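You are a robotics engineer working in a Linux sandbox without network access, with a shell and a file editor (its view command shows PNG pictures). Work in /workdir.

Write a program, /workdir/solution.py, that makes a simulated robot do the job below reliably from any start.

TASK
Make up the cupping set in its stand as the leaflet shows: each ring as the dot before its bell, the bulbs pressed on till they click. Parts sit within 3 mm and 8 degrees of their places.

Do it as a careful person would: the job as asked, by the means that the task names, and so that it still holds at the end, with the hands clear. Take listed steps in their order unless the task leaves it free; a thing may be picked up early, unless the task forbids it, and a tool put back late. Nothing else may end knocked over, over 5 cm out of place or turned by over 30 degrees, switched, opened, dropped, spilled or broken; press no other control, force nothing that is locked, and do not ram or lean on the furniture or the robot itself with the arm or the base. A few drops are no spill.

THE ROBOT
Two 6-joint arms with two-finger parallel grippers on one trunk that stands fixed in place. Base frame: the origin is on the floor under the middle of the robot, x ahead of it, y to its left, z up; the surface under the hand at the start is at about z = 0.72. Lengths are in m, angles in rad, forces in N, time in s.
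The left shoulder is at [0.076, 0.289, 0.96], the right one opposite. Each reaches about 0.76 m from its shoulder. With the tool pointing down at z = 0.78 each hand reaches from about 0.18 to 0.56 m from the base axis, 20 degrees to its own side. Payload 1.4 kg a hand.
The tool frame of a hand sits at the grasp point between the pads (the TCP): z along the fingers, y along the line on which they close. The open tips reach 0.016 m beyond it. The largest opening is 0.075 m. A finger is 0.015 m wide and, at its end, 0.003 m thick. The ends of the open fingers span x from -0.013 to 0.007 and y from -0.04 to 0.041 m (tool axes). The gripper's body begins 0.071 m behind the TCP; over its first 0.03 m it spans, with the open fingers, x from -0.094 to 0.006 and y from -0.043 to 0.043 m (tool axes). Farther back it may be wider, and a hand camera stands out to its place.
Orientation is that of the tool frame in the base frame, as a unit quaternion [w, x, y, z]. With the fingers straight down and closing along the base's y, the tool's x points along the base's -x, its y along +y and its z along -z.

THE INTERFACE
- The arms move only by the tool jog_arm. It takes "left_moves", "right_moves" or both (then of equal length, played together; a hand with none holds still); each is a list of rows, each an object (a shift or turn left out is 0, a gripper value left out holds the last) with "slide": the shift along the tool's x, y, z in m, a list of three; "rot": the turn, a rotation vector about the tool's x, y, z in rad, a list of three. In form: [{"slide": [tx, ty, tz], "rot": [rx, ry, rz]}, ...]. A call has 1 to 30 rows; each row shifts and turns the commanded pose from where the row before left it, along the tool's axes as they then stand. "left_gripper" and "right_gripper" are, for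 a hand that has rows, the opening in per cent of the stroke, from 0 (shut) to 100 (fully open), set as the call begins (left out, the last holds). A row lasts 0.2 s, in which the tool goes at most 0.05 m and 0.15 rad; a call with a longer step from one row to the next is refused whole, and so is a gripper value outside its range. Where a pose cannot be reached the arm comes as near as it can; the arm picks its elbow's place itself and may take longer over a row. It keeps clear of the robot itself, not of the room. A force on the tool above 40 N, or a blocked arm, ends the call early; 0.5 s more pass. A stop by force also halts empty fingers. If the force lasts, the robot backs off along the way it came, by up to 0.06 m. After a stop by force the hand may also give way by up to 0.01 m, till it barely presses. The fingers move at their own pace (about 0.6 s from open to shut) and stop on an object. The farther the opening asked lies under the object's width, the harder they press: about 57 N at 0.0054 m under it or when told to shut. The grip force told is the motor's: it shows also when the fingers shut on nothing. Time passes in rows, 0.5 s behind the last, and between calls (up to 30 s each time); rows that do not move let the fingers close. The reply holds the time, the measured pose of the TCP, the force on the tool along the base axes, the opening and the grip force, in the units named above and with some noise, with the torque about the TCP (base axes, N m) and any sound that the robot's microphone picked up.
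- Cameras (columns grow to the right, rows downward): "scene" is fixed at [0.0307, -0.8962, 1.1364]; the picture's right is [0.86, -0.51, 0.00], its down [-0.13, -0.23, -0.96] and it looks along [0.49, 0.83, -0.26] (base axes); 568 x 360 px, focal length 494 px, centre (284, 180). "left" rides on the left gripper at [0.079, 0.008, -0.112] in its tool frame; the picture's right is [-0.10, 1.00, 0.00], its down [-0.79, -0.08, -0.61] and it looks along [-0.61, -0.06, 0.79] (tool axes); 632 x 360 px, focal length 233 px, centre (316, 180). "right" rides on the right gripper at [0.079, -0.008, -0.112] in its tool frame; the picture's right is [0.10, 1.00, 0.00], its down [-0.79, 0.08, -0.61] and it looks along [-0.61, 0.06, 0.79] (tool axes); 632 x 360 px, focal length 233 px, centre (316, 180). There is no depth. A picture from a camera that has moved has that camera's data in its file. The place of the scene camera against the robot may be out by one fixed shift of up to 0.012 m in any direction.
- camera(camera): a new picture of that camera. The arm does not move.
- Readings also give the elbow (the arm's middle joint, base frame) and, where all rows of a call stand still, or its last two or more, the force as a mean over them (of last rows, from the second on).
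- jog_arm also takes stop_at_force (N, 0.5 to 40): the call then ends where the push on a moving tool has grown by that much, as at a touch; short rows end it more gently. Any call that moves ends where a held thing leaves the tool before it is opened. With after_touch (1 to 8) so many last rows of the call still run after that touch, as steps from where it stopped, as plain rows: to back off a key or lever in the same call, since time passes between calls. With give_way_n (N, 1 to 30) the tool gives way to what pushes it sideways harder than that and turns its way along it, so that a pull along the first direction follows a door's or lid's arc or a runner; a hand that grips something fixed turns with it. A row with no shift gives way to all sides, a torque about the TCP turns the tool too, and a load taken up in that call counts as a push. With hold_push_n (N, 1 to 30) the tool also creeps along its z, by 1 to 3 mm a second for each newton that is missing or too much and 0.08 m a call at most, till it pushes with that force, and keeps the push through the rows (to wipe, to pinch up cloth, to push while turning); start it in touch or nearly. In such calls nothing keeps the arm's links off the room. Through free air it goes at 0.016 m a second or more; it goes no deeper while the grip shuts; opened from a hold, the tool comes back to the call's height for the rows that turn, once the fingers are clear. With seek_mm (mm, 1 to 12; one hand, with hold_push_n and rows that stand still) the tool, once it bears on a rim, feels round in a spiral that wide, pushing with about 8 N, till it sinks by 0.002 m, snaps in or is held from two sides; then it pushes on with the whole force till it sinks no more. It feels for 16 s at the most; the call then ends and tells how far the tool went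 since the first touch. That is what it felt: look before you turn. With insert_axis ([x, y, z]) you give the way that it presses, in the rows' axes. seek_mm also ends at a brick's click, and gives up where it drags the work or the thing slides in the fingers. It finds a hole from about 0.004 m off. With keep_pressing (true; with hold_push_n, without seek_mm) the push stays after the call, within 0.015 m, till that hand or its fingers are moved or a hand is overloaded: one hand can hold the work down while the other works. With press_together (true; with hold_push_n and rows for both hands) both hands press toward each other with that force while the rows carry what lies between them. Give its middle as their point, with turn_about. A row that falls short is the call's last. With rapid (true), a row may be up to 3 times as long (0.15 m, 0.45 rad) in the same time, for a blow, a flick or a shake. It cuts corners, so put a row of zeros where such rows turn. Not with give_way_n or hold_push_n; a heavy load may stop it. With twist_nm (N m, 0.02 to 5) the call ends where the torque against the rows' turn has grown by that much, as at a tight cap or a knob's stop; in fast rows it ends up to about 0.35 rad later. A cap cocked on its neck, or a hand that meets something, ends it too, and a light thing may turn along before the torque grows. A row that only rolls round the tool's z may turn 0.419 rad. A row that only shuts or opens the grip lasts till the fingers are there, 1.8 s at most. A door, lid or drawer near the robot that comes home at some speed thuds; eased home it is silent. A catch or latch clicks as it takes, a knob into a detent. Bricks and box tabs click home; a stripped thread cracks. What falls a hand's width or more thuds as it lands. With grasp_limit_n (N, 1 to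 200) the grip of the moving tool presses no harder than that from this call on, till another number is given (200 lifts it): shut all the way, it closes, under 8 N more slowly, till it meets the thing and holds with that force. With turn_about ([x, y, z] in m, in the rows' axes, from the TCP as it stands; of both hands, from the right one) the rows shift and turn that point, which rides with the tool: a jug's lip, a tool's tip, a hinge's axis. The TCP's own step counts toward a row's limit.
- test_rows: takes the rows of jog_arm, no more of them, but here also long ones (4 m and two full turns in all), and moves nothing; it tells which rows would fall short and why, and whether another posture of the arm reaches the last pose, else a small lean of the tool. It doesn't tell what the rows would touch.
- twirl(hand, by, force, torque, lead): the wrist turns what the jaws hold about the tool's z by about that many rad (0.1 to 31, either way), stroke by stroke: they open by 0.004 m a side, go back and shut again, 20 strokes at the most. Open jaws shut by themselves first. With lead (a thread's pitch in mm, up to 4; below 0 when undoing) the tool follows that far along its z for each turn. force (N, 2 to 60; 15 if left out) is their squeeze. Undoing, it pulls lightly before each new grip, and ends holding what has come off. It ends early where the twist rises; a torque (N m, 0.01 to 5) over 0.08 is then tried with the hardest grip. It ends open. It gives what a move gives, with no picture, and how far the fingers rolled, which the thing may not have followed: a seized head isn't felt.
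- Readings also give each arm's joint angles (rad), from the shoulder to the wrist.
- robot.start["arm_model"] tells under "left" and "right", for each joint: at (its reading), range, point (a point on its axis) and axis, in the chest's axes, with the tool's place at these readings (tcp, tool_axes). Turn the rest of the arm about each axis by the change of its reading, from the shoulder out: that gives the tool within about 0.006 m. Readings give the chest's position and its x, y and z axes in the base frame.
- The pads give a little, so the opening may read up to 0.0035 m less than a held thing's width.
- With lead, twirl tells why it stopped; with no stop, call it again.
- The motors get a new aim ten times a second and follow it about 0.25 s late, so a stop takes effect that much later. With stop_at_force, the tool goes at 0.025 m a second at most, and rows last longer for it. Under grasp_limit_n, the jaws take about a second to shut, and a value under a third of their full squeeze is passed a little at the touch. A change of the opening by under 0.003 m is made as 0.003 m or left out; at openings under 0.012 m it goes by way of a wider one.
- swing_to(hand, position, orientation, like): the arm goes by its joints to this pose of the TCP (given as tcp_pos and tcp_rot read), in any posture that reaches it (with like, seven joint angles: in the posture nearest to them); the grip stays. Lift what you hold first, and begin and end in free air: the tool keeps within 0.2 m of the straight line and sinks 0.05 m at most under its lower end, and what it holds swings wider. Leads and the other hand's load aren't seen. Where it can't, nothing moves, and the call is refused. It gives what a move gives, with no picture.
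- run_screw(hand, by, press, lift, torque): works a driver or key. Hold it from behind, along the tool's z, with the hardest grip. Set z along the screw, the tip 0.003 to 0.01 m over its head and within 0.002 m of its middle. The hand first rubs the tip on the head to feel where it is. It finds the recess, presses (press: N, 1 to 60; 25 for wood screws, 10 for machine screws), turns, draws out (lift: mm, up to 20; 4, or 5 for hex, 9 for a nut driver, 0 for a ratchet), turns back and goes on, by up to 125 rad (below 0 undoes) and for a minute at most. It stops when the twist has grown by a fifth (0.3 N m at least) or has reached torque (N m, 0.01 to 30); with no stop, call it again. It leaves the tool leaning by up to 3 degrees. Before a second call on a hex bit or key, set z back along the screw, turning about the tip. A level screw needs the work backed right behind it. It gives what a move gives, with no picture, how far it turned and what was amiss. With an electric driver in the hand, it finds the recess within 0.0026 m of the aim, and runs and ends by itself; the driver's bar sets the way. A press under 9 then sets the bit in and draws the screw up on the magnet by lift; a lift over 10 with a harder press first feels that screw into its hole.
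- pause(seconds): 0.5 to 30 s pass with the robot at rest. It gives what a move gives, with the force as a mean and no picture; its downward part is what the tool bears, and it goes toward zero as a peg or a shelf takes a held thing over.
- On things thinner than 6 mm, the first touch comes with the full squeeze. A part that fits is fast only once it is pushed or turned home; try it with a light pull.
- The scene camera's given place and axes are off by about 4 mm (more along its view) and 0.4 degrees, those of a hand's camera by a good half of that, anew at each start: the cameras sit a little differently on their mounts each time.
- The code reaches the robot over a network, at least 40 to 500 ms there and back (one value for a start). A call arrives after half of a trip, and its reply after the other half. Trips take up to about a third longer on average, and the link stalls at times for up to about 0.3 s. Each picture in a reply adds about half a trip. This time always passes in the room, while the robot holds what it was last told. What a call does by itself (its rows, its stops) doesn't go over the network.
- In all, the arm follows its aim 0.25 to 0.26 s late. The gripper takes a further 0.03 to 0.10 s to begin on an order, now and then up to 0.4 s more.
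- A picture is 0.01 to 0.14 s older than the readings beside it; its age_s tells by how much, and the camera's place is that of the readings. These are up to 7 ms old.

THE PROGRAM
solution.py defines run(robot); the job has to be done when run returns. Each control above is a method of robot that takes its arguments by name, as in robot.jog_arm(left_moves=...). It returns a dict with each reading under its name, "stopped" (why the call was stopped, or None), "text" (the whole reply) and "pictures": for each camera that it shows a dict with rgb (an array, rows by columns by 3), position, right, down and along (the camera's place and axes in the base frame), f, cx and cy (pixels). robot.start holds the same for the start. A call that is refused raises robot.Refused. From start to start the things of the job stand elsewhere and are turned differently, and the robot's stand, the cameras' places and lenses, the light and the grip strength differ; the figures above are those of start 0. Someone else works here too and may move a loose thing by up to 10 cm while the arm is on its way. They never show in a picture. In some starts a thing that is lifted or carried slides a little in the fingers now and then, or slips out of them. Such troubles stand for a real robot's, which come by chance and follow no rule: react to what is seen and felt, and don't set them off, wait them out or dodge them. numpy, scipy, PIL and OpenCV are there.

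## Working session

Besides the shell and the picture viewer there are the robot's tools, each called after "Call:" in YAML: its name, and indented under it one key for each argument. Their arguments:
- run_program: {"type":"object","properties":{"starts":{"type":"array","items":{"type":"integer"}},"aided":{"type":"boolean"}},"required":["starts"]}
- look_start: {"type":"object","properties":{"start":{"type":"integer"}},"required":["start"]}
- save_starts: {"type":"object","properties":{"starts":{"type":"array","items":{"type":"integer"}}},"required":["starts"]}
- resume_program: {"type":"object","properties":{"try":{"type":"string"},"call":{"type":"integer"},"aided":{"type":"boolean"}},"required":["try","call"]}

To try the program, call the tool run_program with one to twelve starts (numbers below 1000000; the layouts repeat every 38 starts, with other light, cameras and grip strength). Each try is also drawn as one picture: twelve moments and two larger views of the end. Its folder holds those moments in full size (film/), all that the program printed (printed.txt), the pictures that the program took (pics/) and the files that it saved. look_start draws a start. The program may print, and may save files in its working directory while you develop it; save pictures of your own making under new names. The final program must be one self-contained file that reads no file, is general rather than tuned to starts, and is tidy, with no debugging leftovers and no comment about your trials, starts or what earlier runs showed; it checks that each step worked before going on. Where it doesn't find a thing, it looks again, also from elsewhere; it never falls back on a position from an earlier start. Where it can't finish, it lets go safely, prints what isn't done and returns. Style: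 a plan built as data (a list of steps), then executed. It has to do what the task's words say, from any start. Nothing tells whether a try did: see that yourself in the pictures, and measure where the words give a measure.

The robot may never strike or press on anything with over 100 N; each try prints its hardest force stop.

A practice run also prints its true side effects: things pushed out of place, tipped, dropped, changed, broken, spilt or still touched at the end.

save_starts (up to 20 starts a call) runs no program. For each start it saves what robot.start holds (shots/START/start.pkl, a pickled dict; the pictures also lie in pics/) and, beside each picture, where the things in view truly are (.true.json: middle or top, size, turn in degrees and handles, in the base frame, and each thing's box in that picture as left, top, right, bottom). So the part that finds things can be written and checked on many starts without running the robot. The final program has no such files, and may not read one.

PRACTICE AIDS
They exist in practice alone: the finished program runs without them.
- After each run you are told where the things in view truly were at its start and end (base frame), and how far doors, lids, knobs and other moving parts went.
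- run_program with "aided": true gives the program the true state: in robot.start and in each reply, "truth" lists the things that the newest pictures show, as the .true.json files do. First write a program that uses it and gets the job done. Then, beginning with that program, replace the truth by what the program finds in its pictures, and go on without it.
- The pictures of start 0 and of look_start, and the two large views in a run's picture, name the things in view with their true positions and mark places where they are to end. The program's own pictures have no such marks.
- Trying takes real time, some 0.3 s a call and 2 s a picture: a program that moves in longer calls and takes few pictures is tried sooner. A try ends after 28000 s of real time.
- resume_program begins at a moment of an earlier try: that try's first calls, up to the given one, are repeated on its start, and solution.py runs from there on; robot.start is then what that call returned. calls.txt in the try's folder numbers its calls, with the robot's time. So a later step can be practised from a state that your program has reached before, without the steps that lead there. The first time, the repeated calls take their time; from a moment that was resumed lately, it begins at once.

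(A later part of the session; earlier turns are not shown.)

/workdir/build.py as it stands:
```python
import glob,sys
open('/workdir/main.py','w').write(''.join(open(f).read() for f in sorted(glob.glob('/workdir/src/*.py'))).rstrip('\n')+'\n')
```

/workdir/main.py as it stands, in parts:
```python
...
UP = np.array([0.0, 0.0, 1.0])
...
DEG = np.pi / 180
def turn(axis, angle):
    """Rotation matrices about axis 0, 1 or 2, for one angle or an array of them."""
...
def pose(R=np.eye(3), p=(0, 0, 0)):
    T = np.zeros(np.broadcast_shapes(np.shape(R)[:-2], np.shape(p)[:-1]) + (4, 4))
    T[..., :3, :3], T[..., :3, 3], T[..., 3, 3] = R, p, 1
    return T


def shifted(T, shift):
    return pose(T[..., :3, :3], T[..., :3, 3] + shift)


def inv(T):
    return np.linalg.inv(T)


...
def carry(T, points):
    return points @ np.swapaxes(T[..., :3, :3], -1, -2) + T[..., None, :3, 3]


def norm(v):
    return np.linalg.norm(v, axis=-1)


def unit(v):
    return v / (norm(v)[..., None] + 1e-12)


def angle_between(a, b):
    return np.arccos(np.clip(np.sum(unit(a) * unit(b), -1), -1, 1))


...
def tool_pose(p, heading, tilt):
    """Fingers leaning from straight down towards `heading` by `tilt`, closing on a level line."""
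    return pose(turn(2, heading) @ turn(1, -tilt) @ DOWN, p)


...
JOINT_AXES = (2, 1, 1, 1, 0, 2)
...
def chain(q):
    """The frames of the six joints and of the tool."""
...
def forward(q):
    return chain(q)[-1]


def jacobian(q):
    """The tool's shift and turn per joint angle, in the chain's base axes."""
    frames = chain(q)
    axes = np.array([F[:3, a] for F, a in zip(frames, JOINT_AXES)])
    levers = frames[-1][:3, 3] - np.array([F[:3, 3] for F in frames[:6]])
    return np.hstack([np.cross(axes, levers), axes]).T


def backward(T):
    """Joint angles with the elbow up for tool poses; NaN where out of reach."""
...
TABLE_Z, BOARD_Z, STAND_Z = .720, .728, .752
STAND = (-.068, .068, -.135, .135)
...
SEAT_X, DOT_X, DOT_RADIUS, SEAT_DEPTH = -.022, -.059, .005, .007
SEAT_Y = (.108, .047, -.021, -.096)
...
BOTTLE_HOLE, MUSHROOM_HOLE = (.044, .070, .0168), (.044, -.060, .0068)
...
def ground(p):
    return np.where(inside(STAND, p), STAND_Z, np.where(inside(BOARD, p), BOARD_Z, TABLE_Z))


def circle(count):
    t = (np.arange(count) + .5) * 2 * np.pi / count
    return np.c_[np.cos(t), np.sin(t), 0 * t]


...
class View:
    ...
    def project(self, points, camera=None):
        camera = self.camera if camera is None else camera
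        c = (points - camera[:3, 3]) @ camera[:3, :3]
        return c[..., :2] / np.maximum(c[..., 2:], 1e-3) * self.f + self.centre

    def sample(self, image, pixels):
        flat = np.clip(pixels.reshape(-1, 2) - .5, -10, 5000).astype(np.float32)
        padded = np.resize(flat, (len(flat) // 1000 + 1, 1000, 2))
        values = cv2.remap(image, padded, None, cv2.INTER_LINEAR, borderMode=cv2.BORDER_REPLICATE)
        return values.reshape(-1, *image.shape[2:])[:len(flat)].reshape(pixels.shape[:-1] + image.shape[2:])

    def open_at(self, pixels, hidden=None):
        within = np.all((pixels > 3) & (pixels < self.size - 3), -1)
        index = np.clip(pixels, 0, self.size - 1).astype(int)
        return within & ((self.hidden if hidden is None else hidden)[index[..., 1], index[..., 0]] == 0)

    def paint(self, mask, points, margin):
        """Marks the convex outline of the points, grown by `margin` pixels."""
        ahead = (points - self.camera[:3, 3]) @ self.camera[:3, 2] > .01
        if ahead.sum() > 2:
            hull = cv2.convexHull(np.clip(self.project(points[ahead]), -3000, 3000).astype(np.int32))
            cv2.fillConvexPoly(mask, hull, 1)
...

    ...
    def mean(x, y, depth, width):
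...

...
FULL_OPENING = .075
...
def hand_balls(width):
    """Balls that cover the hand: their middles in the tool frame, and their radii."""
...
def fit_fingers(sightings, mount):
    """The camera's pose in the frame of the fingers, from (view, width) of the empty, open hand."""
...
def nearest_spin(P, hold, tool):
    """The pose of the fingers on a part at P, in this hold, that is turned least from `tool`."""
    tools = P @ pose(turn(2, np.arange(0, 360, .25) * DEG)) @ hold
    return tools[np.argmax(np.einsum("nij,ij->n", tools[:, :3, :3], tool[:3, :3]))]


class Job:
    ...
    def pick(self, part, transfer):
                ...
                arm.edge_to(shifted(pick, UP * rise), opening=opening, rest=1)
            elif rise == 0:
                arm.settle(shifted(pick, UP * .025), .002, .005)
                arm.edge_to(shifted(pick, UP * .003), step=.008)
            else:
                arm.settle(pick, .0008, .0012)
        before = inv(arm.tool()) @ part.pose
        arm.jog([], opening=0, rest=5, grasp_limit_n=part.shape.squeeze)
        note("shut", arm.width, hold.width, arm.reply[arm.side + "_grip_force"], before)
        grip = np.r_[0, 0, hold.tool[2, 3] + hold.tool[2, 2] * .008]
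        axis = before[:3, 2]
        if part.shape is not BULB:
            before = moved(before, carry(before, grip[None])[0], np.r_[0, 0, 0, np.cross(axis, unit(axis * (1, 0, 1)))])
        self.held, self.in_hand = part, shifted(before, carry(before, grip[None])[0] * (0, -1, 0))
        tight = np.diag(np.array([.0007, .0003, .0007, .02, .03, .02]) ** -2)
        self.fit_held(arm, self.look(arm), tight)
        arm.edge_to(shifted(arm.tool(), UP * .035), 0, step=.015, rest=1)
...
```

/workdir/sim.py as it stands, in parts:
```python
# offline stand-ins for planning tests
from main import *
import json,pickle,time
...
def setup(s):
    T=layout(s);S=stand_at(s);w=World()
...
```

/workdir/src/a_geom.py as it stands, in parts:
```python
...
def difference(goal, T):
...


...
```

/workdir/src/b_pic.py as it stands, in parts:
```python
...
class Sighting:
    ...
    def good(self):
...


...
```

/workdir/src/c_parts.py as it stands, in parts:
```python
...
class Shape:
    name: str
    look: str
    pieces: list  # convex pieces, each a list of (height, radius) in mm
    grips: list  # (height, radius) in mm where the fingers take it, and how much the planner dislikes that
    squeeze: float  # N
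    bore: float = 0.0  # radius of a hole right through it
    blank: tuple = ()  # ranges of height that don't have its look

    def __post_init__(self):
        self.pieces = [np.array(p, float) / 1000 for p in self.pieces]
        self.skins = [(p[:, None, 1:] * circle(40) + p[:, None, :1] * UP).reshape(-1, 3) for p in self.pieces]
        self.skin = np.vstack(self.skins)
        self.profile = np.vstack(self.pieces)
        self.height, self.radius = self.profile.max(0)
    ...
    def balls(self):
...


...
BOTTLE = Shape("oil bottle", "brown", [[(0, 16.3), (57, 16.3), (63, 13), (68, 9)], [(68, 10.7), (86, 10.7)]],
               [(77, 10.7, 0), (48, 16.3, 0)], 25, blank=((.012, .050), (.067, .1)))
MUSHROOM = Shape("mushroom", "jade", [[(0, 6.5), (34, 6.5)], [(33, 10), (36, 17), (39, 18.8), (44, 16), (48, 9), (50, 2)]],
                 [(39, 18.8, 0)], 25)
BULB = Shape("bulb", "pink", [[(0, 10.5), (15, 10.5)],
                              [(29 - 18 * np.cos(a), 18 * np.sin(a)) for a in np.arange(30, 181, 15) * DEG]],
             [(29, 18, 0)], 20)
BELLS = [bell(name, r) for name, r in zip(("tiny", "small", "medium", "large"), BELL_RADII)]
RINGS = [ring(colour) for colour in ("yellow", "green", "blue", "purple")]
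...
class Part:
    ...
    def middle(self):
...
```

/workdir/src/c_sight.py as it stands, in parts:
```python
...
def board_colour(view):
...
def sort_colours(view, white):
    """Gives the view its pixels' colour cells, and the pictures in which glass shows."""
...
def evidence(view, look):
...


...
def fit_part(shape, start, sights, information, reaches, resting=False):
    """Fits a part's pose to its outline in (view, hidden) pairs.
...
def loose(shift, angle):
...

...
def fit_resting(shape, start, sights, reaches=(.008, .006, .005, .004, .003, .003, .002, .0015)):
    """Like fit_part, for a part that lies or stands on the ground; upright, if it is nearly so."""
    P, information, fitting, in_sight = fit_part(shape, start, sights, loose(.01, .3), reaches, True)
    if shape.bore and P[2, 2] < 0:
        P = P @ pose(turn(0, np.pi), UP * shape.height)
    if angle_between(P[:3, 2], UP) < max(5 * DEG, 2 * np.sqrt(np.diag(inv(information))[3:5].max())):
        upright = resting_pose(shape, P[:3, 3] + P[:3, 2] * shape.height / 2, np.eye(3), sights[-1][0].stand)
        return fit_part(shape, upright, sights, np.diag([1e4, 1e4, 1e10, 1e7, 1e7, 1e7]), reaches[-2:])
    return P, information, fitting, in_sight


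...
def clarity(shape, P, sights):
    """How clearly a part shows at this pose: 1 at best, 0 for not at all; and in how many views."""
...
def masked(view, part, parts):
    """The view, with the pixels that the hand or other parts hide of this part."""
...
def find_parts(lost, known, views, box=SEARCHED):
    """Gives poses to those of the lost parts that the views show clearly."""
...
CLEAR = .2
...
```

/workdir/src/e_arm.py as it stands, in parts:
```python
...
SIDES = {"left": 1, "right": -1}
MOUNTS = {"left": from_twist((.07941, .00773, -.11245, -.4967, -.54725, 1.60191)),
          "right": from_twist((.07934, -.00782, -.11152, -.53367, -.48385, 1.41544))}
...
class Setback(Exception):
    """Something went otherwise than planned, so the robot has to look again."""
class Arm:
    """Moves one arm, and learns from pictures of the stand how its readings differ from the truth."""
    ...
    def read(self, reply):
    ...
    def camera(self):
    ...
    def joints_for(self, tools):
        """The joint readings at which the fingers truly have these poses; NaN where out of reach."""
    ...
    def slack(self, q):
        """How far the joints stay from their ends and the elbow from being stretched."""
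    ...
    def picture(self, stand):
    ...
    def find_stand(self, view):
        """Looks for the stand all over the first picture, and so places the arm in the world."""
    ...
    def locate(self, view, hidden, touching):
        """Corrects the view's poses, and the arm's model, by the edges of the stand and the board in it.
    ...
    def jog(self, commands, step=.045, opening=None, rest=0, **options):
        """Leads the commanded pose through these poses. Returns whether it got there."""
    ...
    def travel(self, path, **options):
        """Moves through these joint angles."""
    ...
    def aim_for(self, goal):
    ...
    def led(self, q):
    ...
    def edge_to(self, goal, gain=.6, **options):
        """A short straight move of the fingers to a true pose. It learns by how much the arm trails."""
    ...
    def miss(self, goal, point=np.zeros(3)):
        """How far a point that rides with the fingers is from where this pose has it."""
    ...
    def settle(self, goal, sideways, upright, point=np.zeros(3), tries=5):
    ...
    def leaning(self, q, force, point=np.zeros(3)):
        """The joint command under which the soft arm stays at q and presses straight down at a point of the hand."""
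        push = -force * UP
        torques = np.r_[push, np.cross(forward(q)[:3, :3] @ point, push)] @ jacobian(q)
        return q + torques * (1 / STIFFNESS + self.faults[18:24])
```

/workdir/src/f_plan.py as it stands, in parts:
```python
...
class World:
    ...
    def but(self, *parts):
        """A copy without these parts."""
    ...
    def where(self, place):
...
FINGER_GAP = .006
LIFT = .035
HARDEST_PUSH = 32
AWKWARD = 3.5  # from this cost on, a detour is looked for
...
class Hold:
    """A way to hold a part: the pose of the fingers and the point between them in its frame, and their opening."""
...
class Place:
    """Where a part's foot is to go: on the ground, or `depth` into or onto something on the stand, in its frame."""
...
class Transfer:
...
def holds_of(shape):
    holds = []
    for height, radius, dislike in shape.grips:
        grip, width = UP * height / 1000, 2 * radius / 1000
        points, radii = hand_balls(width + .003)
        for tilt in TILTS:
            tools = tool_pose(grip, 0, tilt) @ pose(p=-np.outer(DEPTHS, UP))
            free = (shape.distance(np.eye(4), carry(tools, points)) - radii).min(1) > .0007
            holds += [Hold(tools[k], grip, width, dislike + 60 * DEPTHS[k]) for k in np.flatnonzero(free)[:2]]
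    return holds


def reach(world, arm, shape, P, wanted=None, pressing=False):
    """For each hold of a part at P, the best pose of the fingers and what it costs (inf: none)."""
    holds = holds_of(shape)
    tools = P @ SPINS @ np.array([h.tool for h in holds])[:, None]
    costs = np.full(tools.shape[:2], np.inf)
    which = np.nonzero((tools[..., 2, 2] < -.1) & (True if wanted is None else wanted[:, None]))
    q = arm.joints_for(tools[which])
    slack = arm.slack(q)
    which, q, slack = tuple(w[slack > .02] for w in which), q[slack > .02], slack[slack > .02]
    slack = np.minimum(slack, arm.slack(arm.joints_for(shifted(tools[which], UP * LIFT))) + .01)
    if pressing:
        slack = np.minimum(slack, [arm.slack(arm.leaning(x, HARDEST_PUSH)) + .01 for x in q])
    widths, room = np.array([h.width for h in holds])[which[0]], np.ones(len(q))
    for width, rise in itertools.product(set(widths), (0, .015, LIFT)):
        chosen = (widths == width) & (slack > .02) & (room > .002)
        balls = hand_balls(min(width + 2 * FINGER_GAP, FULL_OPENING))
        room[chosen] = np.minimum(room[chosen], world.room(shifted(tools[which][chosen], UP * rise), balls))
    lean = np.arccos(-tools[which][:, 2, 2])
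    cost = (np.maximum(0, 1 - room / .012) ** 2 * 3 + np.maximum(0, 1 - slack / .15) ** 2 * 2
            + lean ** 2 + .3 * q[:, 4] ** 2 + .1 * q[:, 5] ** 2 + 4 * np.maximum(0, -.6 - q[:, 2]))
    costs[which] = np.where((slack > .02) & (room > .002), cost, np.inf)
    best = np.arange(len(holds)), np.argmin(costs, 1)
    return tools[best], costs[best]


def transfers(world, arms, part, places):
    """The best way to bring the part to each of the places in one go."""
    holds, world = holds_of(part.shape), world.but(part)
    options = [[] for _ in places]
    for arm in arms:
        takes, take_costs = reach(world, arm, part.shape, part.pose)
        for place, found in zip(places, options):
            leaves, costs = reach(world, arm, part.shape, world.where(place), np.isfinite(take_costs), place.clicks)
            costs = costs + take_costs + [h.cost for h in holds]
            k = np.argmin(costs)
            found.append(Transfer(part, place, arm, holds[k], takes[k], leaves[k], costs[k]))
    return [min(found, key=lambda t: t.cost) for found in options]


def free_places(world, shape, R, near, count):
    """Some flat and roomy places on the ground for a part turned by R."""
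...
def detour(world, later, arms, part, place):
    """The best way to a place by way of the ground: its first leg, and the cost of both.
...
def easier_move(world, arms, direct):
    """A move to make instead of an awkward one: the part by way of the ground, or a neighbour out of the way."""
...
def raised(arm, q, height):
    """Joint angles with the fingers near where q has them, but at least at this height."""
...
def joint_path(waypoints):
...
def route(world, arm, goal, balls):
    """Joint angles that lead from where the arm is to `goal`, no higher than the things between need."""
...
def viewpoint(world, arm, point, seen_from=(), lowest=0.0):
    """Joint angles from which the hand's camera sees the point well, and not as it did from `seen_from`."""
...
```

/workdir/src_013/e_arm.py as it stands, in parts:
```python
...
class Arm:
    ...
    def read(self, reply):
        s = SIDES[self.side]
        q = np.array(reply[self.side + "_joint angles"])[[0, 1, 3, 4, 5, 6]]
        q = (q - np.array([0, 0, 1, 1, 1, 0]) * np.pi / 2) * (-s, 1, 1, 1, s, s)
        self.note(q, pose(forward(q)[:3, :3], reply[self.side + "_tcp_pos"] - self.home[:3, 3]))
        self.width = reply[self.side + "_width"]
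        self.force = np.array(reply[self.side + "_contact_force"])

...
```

```bash
cd /workdir && sed -i 's/np.flatnonzero(free)\[:2\]/np.flatnonzero(free)/' src/f_plan.py && cat > src/g_job.py <<'E'
# ---------------------------------------------------------------- looking, taking and putting

SURVEYS = (((-.04, .03), (-.21, .09), (-.16, .27), (.02, .24), (.11, .17), (.11, .04)),  # for the left hand
           ((-.28, .04), (-.28, .22), (-.12, .13), (-.04, .32), (.08, .30), (.06, .09)))
ABOVE_ALL = .87
# Shifts in mm, away from the camera and across its view, by which a hole is felt for.
TRIES = np.array([(0, 0), (0, 0), (2, 0), (-2, 0), (0, 1.8), (0, -1.8), (4, 0), (-4, 0)]) / 1000


def note(*words):
    pass


def nearest_spin(P, hold, tool):
    """The pose of the fingers on a part at P, in this hold, that is turned least from `tool`."""
    tools = P @ pose(turn(2, np.arange(0, 360, .25) * DEG)) @ hold
    return tools[np.argmax(np.einsum("nij,ij->n", tools[:, :3, :3], tool[:3, :3]))]


class Worker:
    def __init__(self, robot):
        self.world = World()
        self.arms = [Arm(robot, side) for side in SIDES]
        self.arm = self.arms[0]  # the one at work; the other is parked
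        self.held = self.in_hand = None
        for arm in self.arms:
            arm.travel(joint_path([arm.q, self.rest(arm)]))

    # -- getting about

    @staticmethod
    def rest(arm):
        return backward(tool_pose((.22, .11 * SIDES[arm.side], .01), 0, .15))

    def go(self, q, **options):
        arm = self.arm
        points, radii = hand_balls(max(arm.width, options.get("opening", 0)))
        if self.held:
            own, own_radii = self.held.shape.balls()
            points, radii = np.vstack([points, carry(self.in_hand, own)]), np.r_[radii, own_radii]
        path = joint_path([arm.q, q]) if arm.base is None else route(self.world.but(self.held), arm, q, (points, radii))
        arm.travel(path, rest=1, **options)

    def use(self, arm):
        if arm is not self.arm:
            self.go(self.rest(self.arm))
            self.arm = arm

    def lift(self, height):
        self.arm.lead = np.zeros(6)
        q = raised(self.arm, self.arm.q, self.arm.tool()[2, 3] + height)
        self.arm.jog([forward(q)], step=.012, rest=1)

    # -- looking

    def look(self, touching=False):
        arm, world = self.arm, self.world
        view = arm.picture(world.stand)
        if arm.base is None and not arm.find_stand(view):
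            return None
        if self.held:
            self.held.pose = arm.tool() @ self.in_hand
        hidden = view.hidden.copy()
        for part in world.but().parts:
            for skin in part.shape.skins:
                view.paint(hidden, carry(part.pose, skin), 4)
        seen = arm.locate(view, hidden, touching)
        for part in world.parts:
            if part.placed:
                part.pose = view.stand @ inv(world.stand) @ part.pose
        world.stand = view.stand
        white = board_colour(view)
        if white is not None:
            arm.white = white if arm.white is None else .8 * arm.white + .2 * white
        sort_colours(view, arm.white if arm.white is not None else (240, 222, 190))
        note("look", view, seen, touching)
        return view

    def get_bearings(self):
        """Finds the stand with the arm at work, from one of several places."""
        s = SIDES[self.arm.side]
        for x, y, heading, tilt in ((.32, -.2, -.2, .4), (.3, -.22, -.5, .45), (.36, -.15, -.1, .5), (.3, -.1, -.3, .3)):
            self.go(backward(tool_pose((x, y * s, .01), heading * s, tilt)), opening=0)
            view = self.look()
            if view:
                return view
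        raise Setback("the stand can't be seen")

    def survey(self, points):
        """Pictures of these points and of their mirror images, each by the hand on its side."""
        views = []
        for arm in sorted(self.arms, key=lambda a: a is not self.arm):
            self.use(arm)
            fingers, first = [], arm.base is None
            if first:
                views.append(self.get_bearings())
            for k, (x, y) in enumerate(points):
                point = np.array([x, y * SIDES[arm.side], BOARD_Z])
                q = viewpoint(self.world, arm, point, [v.camera[:3, 3] for v in views[-1:]], ABOVE_ALL)
                if q is not None:
                    self.go(q, opening=FULL_OPENING if first and k < 3 else 0)
                    views.append(self.look())
                    fingers += [(views[-1], arm.width)] * (arm.width > .07)
            if first and fingers:
                arm.hand_eye = fit_fingers(fingers, MOUNTS[arm.side])
        return views

    def take_stock(self):
        """Finds all loose parts anew. Returns the pictures."""
        placed = [part for part in self.world.parts if part.placed]
        loose_parts = [part for part in self.world.parts if not part.placed]
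        views = []
        for points in SURVEYS:
            views += self.survey(points)
            for part in loose_parts:
                part.pose = None
            find_parts(loose_parts, placed, views)
            note("stock", loose_parts)
            if all(part.pose is not None for part in loose_parts):
                break
        return views

    def refit(self, part, views):
        """Follows a loose part in new pictures."""
        sights = [masked(view, part, self.world.parts) for view in views]
        P, _, fitting, in_sight = fit_resting(part.shape, part.pose, sights, (.006, .005, .004, .003, .002, .0015))
        clear, share = clarity(part.shape, P, sights)
        note("refit", part, P, fitting, in_sight, (clear, share))
        if share > .3 and (clear + fitting / (in_sight + 5)) / 2 < CLEAR:
            raise Setback(f"the {part.shape.name} isn't where it was")
        part.pose = P

    def look_in_hand(self, grip, slide):
        """Sees how the part sits between the fingers, in which it may have slid down or turned."""
        arm, shape = self.arm, self.held.shape
        view = copy.copy(self.look())
        view.camera, view.in_hand = arm.hand_eye, True
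        down, pivot = -arm.tool()[2, :3] * (1, 0, 1), np.array([0, 1, 0])
        lever = self.in_hand[:3, :3] @ (UP * shape.height / 2 - grip)
        slips = slide * np.array([np.r_[down, 0, 0, 0], 12 * np.r_[np.cross(pivot, lever), pivot]])
        spread = np.diag(np.array([.0006, .0002, .0006, .015, .015, .015]) ** 2) + slips.T @ slips
        self.in_hand, _, fitting, in_sight = fit_part(shape, self.in_hand, [(view, view.hidden)], inv(spread),
                                                      (.004, .003, .002, .0015))
        self.held.pose = arm.tool() @ self.in_hand
        note("held", self.held, self.held.pose, fitting, in_sight, clarity(shape, self.in_hand, [(view, view.hidden)]))

    def shows_at(self, part, P):
        """Whether a new picture shows the part at this pose."""
        part.pose = P
        sights = [masked(self.look(), part, self.world.parts)]
        found, _, fitting, in_sight = fit_part(part.shape, P, sights, loose(.003, .1), (.004, .003, .002, .0015))
        note("placed", part, found, fitting, in_sight, clarity(part.shape, found, sights))
        return True

    # -- taking

    def take(self, transfer):
        part, hold, tool = transfer.part, transfer.hold, transfer.take
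        self.use(transfer.arm)
        arm, planned, views = self.arm, part.pose, []
        self.go(raised(arm, arm.joints_for(tool), tool[2, 3] + .08), opening=FULL_OPENING)
        for heights in ((LIFT,), (.02, .004), ()):
            views.append(self.look())
            self.refit(part, views[-1:] if part.shape is BULB else views)
            if norm(part.pose[:3, 3] - planned[:3, 3]) > .008 and len(views) == 1:
                return False
            tool = nearest_spin(part.pose, hold.tool, tool)
            for height in heights:
                arm.edge_to(shifted(tool, UP * height), step=.012, opening=min(hold.width + 2 * FINGER_GAP, FULL_OPENING))
        arm.settle(tool, .0012, .0015)
        arm.jog([], opening=0, rest=5, grasp_limit_n=part.shape.squeeze)
        P = inv(arm.tool()) @ part.pose
        note("shut", arm.width, hold.width, arm.reply[arm.side + "_grip_force"], P)
        if not -.002 < hold.width - arm.width < part.shape.give:
            raise Setback(f"the fingers missed the {part.shape.name}")
        self.held, self.in_hand = part, shifted(P, carry(P, hold.grip[None])[0] * (0, -1, 0))
        self.look_in_hand(hold.grip, 0)
        self.lift(LIFT)
        self.look_in_hand(hold.grip, .003)
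        return True

    # -- putting

    def lower(self, goal):
        """Lowers the held part till it bears on something. Returns how far it then is over its place."""
        arm, foot = self.arm, self.in_hand[:3, 3]
        left = aim = -arm.miss(goal(0), foot)[2]
        while aim > -.003 and left - aim < .006:
            aim = max(min(left - .009, aim - .003), -.003)
            arm.edge_to(goal(aim), 0, step=.002, rest=1)
            left = -arm.miss(goal(0), foot)[2]
            note("  down", aim, arm.miss(goal(0), foot) * 1000)
        self.look(touching=True)
        note("  bears", arm.miss(goal(0), foot) * 1000)
        return -arm.miss(goal(0), foot)[2]

    def press(self, goal):
        """Presses the held part down, ever harder, till it clicks. Returns whether it did."""
        arm, foot = self.arm, self.in_hand[:3, 3]
        q = arm.aim_for(goal(0))
        for force in range(4, HARDEST_PUSH + 1, 4):
            if arm.clicked:
                break
            arm.jog([arm.led(arm.leaning(q, force, foot))], step=.005, rest=1)
            note("  press", force, arm.miss(goal(0), foot) * 1000, np.array(arm.reply[arm.side + "_contact_force"]), difference(goal(0), arm.tool())[3:] / DEG)
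        arm.jog([arm.led(q)], step=.008, rest=1)
        return arm.clicked

    def put(self, transfer):
        arm, part, place = self.arm, self.held, transfer.place
        shift = np.zeros(3)

        def goal(height):
            return shifted(nearest_spin(self.world.where(place), inv(self.in_hand), transfer.leave), UP * height + shift)

        self.go(raised(arm, arm.joints_for(goal(0)), goal(place.depth + .03)[2, 3]), step=.035)
        self.look_in_hand(transfer.hold.grip, .003)
        arm.edge_to(goal(place.depth + .016), step=.008)
        arm.clicked, stuck = False, place.depth
        for away, across in TRIES:
            sideways = unit(arm.tool()[:3, 1] * (1, 1, 0))
            shift = away * np.cross(sideways, UP) + across * sideways
            arm.edge_to(goal(stuck + .009), step=.005)
            self.look_in_hand(transfer.hold.grip, .002)
            arm.edge_to(goal(stuck + .005), step=.005)
            arm.settle(goal(stuck + .004), .0008, .003, self.in_hand[:3, 3], 3)
            note("  hover", arm.miss(goal(stuck), self.in_hand[:3, 3]) * 1000)
            stuck = self.lower(goal)
            if self.press(goal) if place.clicks else stuck < .0035 or not place.depth:
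                break
            stuck = min(stuck, place.depth)
            arm.edge_to(goal(stuck + .012), 0, step=.005)
        else:
            raise Setback(f"the {part.shape.name} doesn't go in")
        arm.jog([], opening=min(transfer.hold.width + 2 * FINGER_GAP, FULL_OPENING), rest=3)
        self.held, part.placed, part.pose = None, place.depth > 0, self.world.where(place)
        self.lift(LIFT)
        if not self.shows_at(part, self.world.where(place)):
            part.placed = False
            raise Setback(f"the {part.shape.name} isn't where it was put")
        self.lift(.025)

    def carry_out(self, transfer):
        note("=====", transfer)
        if self.take(transfer):
            self.put(transfer)

    def let_go(self):
        """Frees the hand after a setback: what it still holds is set down on the ground."""
        arm, part = self.arm, self.held
        if part and arm.width > .008:
            self.lift(.03)
            hold = Hold(inv(self.in_hand), UP * part.shape.height / 2, arm.width + .003, 0)
            options = []
            for place in free_places(self.world.but(part), part.shape, np.eye(3), part.middle(), 8):
                (leave,), (cost,) = reach(self.world.but(part), arm, part.shape, place.pose, [hold])
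                options.append(Transfer(part, place, arm, hold, None, leave, cost))
            self.put(min(options, key=lambda t: t.cost))
        else:
            self.held = None
            arm.jog([], opening=min(arm.width + .012, FULL_OPENING), rest=3)
            self.lift(.06)


E
cat > src/h_steps.py <<'E'
# ---------------------------------------------------------------- the plan

RING_HEIGHT, BULB_HEIGHT = .042, .051  # over the bell's foot


@dataclass(eq=False)
class Step:
    """Put a part of this shape in this place. The steps of one stage may be taken in any order."""
    stage: int
    name: str
    shape: Shape
    place: Place
    part: Part = None  # once it is done


def ring_order(views):
    """For each seat, the ring that has the colour of its dot."""
    scores = np.zeros((4, 4))
    for view, (i, y), (k, ring) in itertools.product(views, enumerate(SEAT_Y), enumerate(RINGS)):
        pixels = view.project(carry(view.stand, (DOT_X, y, STAND_Z) + .002 * circle(6)))
        scores[i, k] += np.mean(view.sample(evidence(view, ring.look), pixels) * view.open_at(pixels))
    return [RINGS[k] for k in linear_sum_assignment(-scores)[1]]


def make_plan(rings):
    def on_stand(x, y, z, depth, clicks=False):
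        return Place(pose(p=(x, y, z)), depth, clicks)

    plan = [Step(1, "the oil bottle in its hole", BOTTLE, on_stand(*BOTTLE_HOLE[:2], STAND_Z - .016, .016)),
            Step(2, "the mushroom in its hole", MUSHROOM, on_stand(*MUSHROOM_HOLE[:2], STAND_Z - .015, .015))]
    seat = STAND_Z - SEAT_DEPTH
    for bell, ring, y in zip(BELLS, rings, SEAT_Y):
        plan += [Step(3, f"the {bell.name} in its seat", bell, on_stand(SEAT_X, y, seat, SEAT_DEPTH)),
                 Step(4, f"the {ring.name} on the {bell.name}", ring,
                      on_stand(SEAT_X, y, seat + RING_HEIGHT, bell.height - RING_HEIGHT)),
                 Step(5, f"a bulb on the {bell.name}", BULB,
                      on_stand(SEAT_X, y, seat + BULB_HEIGHT, bell.height - BULB_HEIGHT, True))]
    return sorted(plan, key=lambda step: step.stage)


def early_move(world, arms, plan):
    """A move to make first, if the bottle or the mushroom in their holes would bar the way to a later part."""
    later = world.but()
    for step in plan:
        part = next((p for p in later.parts if p.shape is step.shape and not p.placed), None)
        if step.part or not part:
            continue
        if step.stage > 1 and part.middle()[0] > STAND[0]:
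            then = transfers(later, arms, part, [step.place])[0].cost
            if then > AWKWARD:
                first, cost = detour(world, later, arms, part, step.place)
                if cost < then - .5:
                    return first
        if step.stage < 3:
            later.parts = later.but(part).parts + [Part(part.shape, world.where(step.place), True)]
    return None


def next_move(world, arms, steps):
    """The easiest of these steps, and the move that does it or makes it easier."""
    parts = [p for p in world.but().parts if not p.placed and any(p.shape is step.shape for step in steps)]
    options, costs = {}, np.full((len(parts), len(steps)), 1000.0)
    for i, part in enumerate(parts):
        fitting = [k for k, step in enumerate(steps) if step.shape is part.shape]
        for k, transfer in zip(fitting, transfers(world, arms, part, [steps[k].place for k in fitting])):
            options[i, k], costs[i, k] = transfer, min(transfer.cost, 20)
    pairs = [pair for pair in zip(*linear_sum_assignment(costs)) if pair in options]
    if not pairs:
        raise Setback(f"the {steps[0].shape.name} can't be found")
    i, k = min(pairs, key=lambda pair: costs[pair])
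    transfer = options[i, k] if costs[i, k] < AWKWARD else easier_move(world, arms, options[i, k])
    if not np.isfinite(transfer.cost):
        raise Setback(f"the {transfer.part.shape.name} can't be reached")
    return steps[k], transfer


def execute(worker, plan):
    world, arms, setbacks = worker.world, worker.arms, 0
    while setbacks < MOST_SETBACKS and not all(step.part for step in plan):
        stage = min(step.stage for step in plan if not step.part)
        try:
            step, transfer = None, early_move(world, arms, plan) if stage < 3 else None
            if transfer is None:
                step, transfer = next_move(world, arms, [s for s in plan if s.stage == stage and not s.part])
            worker.carry_out(transfer)
            if transfer.part.placed:
                step.part = transfer.part
        except Setback as setback:
            print("setback:", setback)
            note("SETBACK", str(setback))
            setbacks += 1
            worker.let_go()
            worker.take_stock()


MOST_SETBACKS = 3


def run(robot):
    worker = Worker(robot)
    worker.world.parts = [Part(shape) for shape in [BOTTLE, MUSHROOM] + BELLS + RINGS + [BULB] * 4]
    plan = make_plan(ring_order(worker.take_stock()))
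    execute(worker, plan)
    worker.go(worker.rest(worker.arm))
    for step in plan:
        if not step.part:
            print("not done:", step.name)
E
python - <<'E'
def sub(f,a,b):
    s=open('/workdir/src/'+f).read();assert a in s,(f,a);open('/workdir/src/'+f,'w').write(s.replace(a,b,1))
sub('f_plan.py','''def reach(world, arm, shape, P, wanted=None, pressing=False):
    """For each hold of a part at P, the best pose of the fingers and what it costs (inf: none)."""
    holds = holds_of(shape)
''','''def reach(world, arm, P, holds, wanted=None, pressing=False):
    """For each hold of a part at P, the best pose of the fingers and what it costs (inf: none)."""
''')
sub('f_plan.py','reach(world, arm, part.shape, part.pose)','reach(world, arm, part.pose, holds)')
sub('f_plan.py','reach(world, arm, part.shape, world.where(place), ','reach(world, arm, world.where(place), holds, ')
sub('g_job.py','reach(self.world.but(part), arm, part.shape, place.pose, [hold])','reach(self.world.but(part), arm, place.pose, [hold])')
sub('c_parts.py','''    bore: float = 0.0''','''    give: float = .004  # by how much the opening may read less than its width
    bore: float = 0.0''')
sub('c_parts.py','[(29, 18, 0)], 20)','[(29, 18, 0)], 20, give=.012)')
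sub('c_sight.py','max(5 * DEG, 2 *','max((8 if shape.bore else 5) * DEG, 2 *')
sub('e_arm.py','''        torques = np.r_[push, np.cross(forward(q)[:3, :3] @ point, push)] @ jacobian(q)
''','''        frames = chain(q)
        at = carry(frames[-1], point[None])[..., 0, :]
        torques = np.stack([np.sum(np.cross(at - F[..., :3, 3], push) * F[..., :3, a], -1)
                            for F, a in zip(frames, JOINT_AXES)], -1)
''')
sub('f_plan.py','[arm.slack(arm.leaning(x, HARDEST_PUSH)) + .01 for x in q]','arm.slack(arm.leaning(q, HARDEST_PUSH)) + .01')
E
cat > dev.py <<'E'
import pickle,time,numpy as np,cv2,traceback
np.set_printoptions(precision=1,suppress=True,linewidth=170)
class Logged:
    """records every call"""
    def __init__(s,r): s._r=r;s.start=r.start;s.Refused=r.Refused;s.n=0;s.t=0;s.truth=[];s.calls=[];s.views=[];s.f=open('out.txt','w');s.S=None;s.notes=[];s.stand=None;s.known={}
    def __getattr__(s,n):
        f=getattr(s._r,n)
        def g(**k):
            r=f(**k);s.n+=1;s.t=r.get('time',s.t)
            if n=='camera':
                s.truth=r.get('truth') or []
                for t in s.truth:
                    if t['name']=='cupping stand' and 'centre' in t:
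                        if s.S is None: s.S=np.array(t['centre'])*[1,1,0]
                        now=(tuple(t['centre']),t.get('yaw'))
                        if s.stand and now!=s.stand: s.say('  STAND truly',(t['centre']-s.S)[:2]*1000,t.get('yaw'))
                        s.stand=now
            else:
                extra=[l for l in r['text'].split('\n') if not l.startswith(('time','left_','right_','chest','left joints','right joints','truth','stops so far')) and l.strip()]
                if extra or r['stopped']: s.say('  call',r['stopped'] or ' | '.join(extra)[:200])
            s.calls.append((n,{a:b for a,b in k.items()},{a:b for a,b in r.items() if a not in('pictures','text')}));return r
        return g
    def say(s,*a): print('%d %.0fs'%(s.n,s.t),*a,file=s.f,flush=True)
    def save(s): pickle.dump((s.calls,s.views,s.notes,s.S),open('log.pkl','wb'))
def key_of(shape): return {'oil':'oil','mus':'jade','bul':'bulb'}.get(shape.name[:3]) or ('ring' if shape.bore else shape.name.split()[0]+' cupping')
def hook(M,R):
    init=M.Worker.__init__
    def init2(W,r): R.W=W;init(W,r)
    M.Worker.__init__=init2
    def against(part,P,truth=None):
        mid=P[:3,3]+P[:3,2]*part.shape.height/2
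        T=[t for t in truth or R.truth if key_of(part.shape) in t['name'] and 'centre' in t]
        s='at %s t%.0f'%((mid-(0,0,.72))*1000,M.angle_between(P[:3,2],M.UP)/M.DEG)
        if T and R.S is not None:
            t=min(T,key=lambda t:M.norm(t['centre']-R.S-mid));s+=' err %s true t%d'%((mid+R.S-t['centre'])*1000,t['tilt'])
        return s
    def note(kind,*a):
        W=R.W;arm=W.arm
        if kind=='look':
            v,seen,touching=a
            if R.views and M.norm(R.views[-1]['stand'][:2,3]-v.stand[:2,3])>.0001: R.say('  stand now',v.stand[:2,3]*1000,'%.1f'%(v.stand[1,0]*57.3))
            R.views.append(dict(n=R.n,h=arm.side,w=arm.width,q=arm.q.copy(),hand_eye=arm.hand_eye,C=v.camera,stand=v.stand,fitted=seen.good(),counts=(seen.fitting,seen.in_sight),touching=touching,white=arm.white,truth=R.truth,f=v.f,in_hand=W.in_hand if W.held else None,held=W.held.shape.name if W.held else None,parts=[(p.shape.name,p.pose,p.placed) for p in W.world.parts]))
            if not seen.good(): R.say('  stand not fitted',seen.fitting,seen.in_sight)
        elif kind=='stock':
            truth=[t for v in R.views[-14:] for t in v['truth']]
            for p in a[0]:
                if p.pose is None: R.say('  LOST',p.shape.name)
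                else: R.say('  stock',p.shape.name,against(p,p.pose,truth),'%.2f'%p.score)
        elif kind=='=====':
            t=a[0];l=lambda X:'%.0f/%.0f'%(np.arccos(-X[2,2])/M.DEG,t.arm.joints_for(X)[2]/M.DEG)
            R.say(kind,t.part.shape.name,t.arm.side,'grip %.0f'%(t.hold.grip[2]*1000),l(t.take),l(t.leave),'to',t.place.pose[:2,3]*1000,'cost %.1f cpu %.0f'%(t.cost,time.process_time()))
        elif a and isinstance(a[0],M.Part):
            R.notes.append((R.n,kind,a[0].shape.name,a[1],a[2:]))
            x=''
            if kind=='held': x='hand %s %s'%((W.in_hand[:3,3]+W.in_hand[:3,2]*a[0].shape.height/2)*1000,W.in_hand[:3,2]*57.3)
            R.say(kind,a[0].shape.name,against(a[0],a[1]),'%d/%d'%a[2:4],'%.2f %.1f'%a[4],x)
        else: R.say(kind,*[('%s %s'%(x[:3,3]*1000,x[:3,2]*57.3) if isinstance(x,np.ndarray) and x.shape==(4,4) else round(x,4) if isinstance(x,float) else x) for x in a])
    M.note=note
def run_logged(M,robot,run=None):
    R=Logged(robot);hook(M,R)
    try: (run or M.run)(R)
    except Exception: R.say(traceback.format_exc());print('CRASH')
    finally: R.say('END cpu %.0f'%time.process_time());R.save()
E
cat > solution.py <<'E'
import sys; sys.path.insert(0,'/workdir')
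import main,dev
def run(robot): dev.run_logged(main,robot)
E
cat > p1.py <<'E'
from sim import *
import sys
for s in map(int,sys.argv[1:]):
    w,arms,S=setup(s);out=[];t0=time.time()
    for p,r in zip([p for p in w.parts if p.shape.bore],RINGS): p.shape=r
    plan=make_plan(RINGS)
    for it in range(22):
        if all(x.part for x in plan): break
        stage=min(x.stage for x in plan if not x.part)
        try:
            step,t=None,early_move(w,arms,plan) if stage<3 else None
            if t is None: step,t=next_move(w,arms,[x for x in plan if x.stage==stage and not x.part])
        except Setback as e:
            out.append('!'+str(e));x=[x for x in plan if x.stage==stage and not x.part][0];x.part=1;continue
        l=lambda X:np.arccos(-X[2,2])/DEG
        out.append('%s%s:%s%d,%d(%.1f)'%('' if t.place.depth else '>',t.part.shape.name[:3],t.arm.side[0],l(t.take),l(t.leave),t.cost))
        t.part.pose=w.where(t.place)
        if t.place.depth: t.part.placed=True;step.part=t.part
    print(s,len(w.parts),'%.0fs'%(time.time()-t0),' '.join(o for o in out if o[0] in '>!' or float(o.split('(')[1][:-1])>2.9),flush=True)
E
sed -i 's/^from main import \*/from main import *\ndef bend(a,b): return Rotation.from_rotvec(unit(np.cross(a,b))*angle_between(a,b)).as_matrix()/' sim.py
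python build.py && (timeout 500 python p1.py 0 1 2 3 4 & timeout 500 python p1.py 7 9 13 15 16; wait)
```

```text
7 14 40s !the tiny bell can't be reached
0 14 43s 
1 14 36s 
9 14 67s >med:r40,40(1.5)
13 14 58s >tin:l13,1(1.7) !the mushroom can't be reached >tin:l9,7(0.7) tin:l54,50(4.2) blu:r4,4(3.0) yel:l10,10(3.0) gre:r14,14(4.5)
2 14 89s >med:r50,50(6.7) !the small bell can't be reached pur:r4,4(3.9) >bul:r46,29(1.3) blu:r19,19(6.6)
15 14 58s pur:r4,4(3.0) >gre:r0,0(1.6)
3 14 74s >sma:l45,45(2.0) !the medium bell can't be reached blu:l14,14(3.6) pur:r4,4(4.0)
16 14 48s >mus:l40,40(1.2) !the tiny bell can't be reached !the small bell can't be reached yel:l19,19(4.4) bul:r33,80(3.4) >bul:l25,25(0.7)
4 14 39s >mus:r50,50(2.2) sma:l50,50(3.4) !the tiny bell can't be reached gre:r4,4(3.0) yel:r19,19(4.4)
```

```bash
cd /workdir && ls && wc -l src/*.py
```

```text
__pycache__
ba.py
build.py
c1.py
c2.py
c3.py
c4.py
c5.py
c6.py
c7.py
dbg.py
dev.py
exp.py
fing.py
kin.py
kin0.py
l1.py
l2.py
lay.py
main.py
mont.py
p0.py
p1.py
pics
replay.py
runs
shots
sim.py
solution.py
src
src_013
start0
t1.py
t10.py
t11.py
t12.py
t13.py
t14.py
t15.py
t16.py
t17.py
t17b.py
t2.py
t3.py
t4.py
t5.py
t6.py
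t7.py
t8.py
t9.py
tmp
trk0.py
up.py
v.py
  148 src/a_geom.py
  216 src/b_pic.py
   69 src/c_parts.py
  318 src/c_sight.py
   69 src/d_hand.py
  243 src/e_arm.py
  238 src/f_plan.py
  264 src/g_job.py
  107 src/h_steps.py
 1672 total
```

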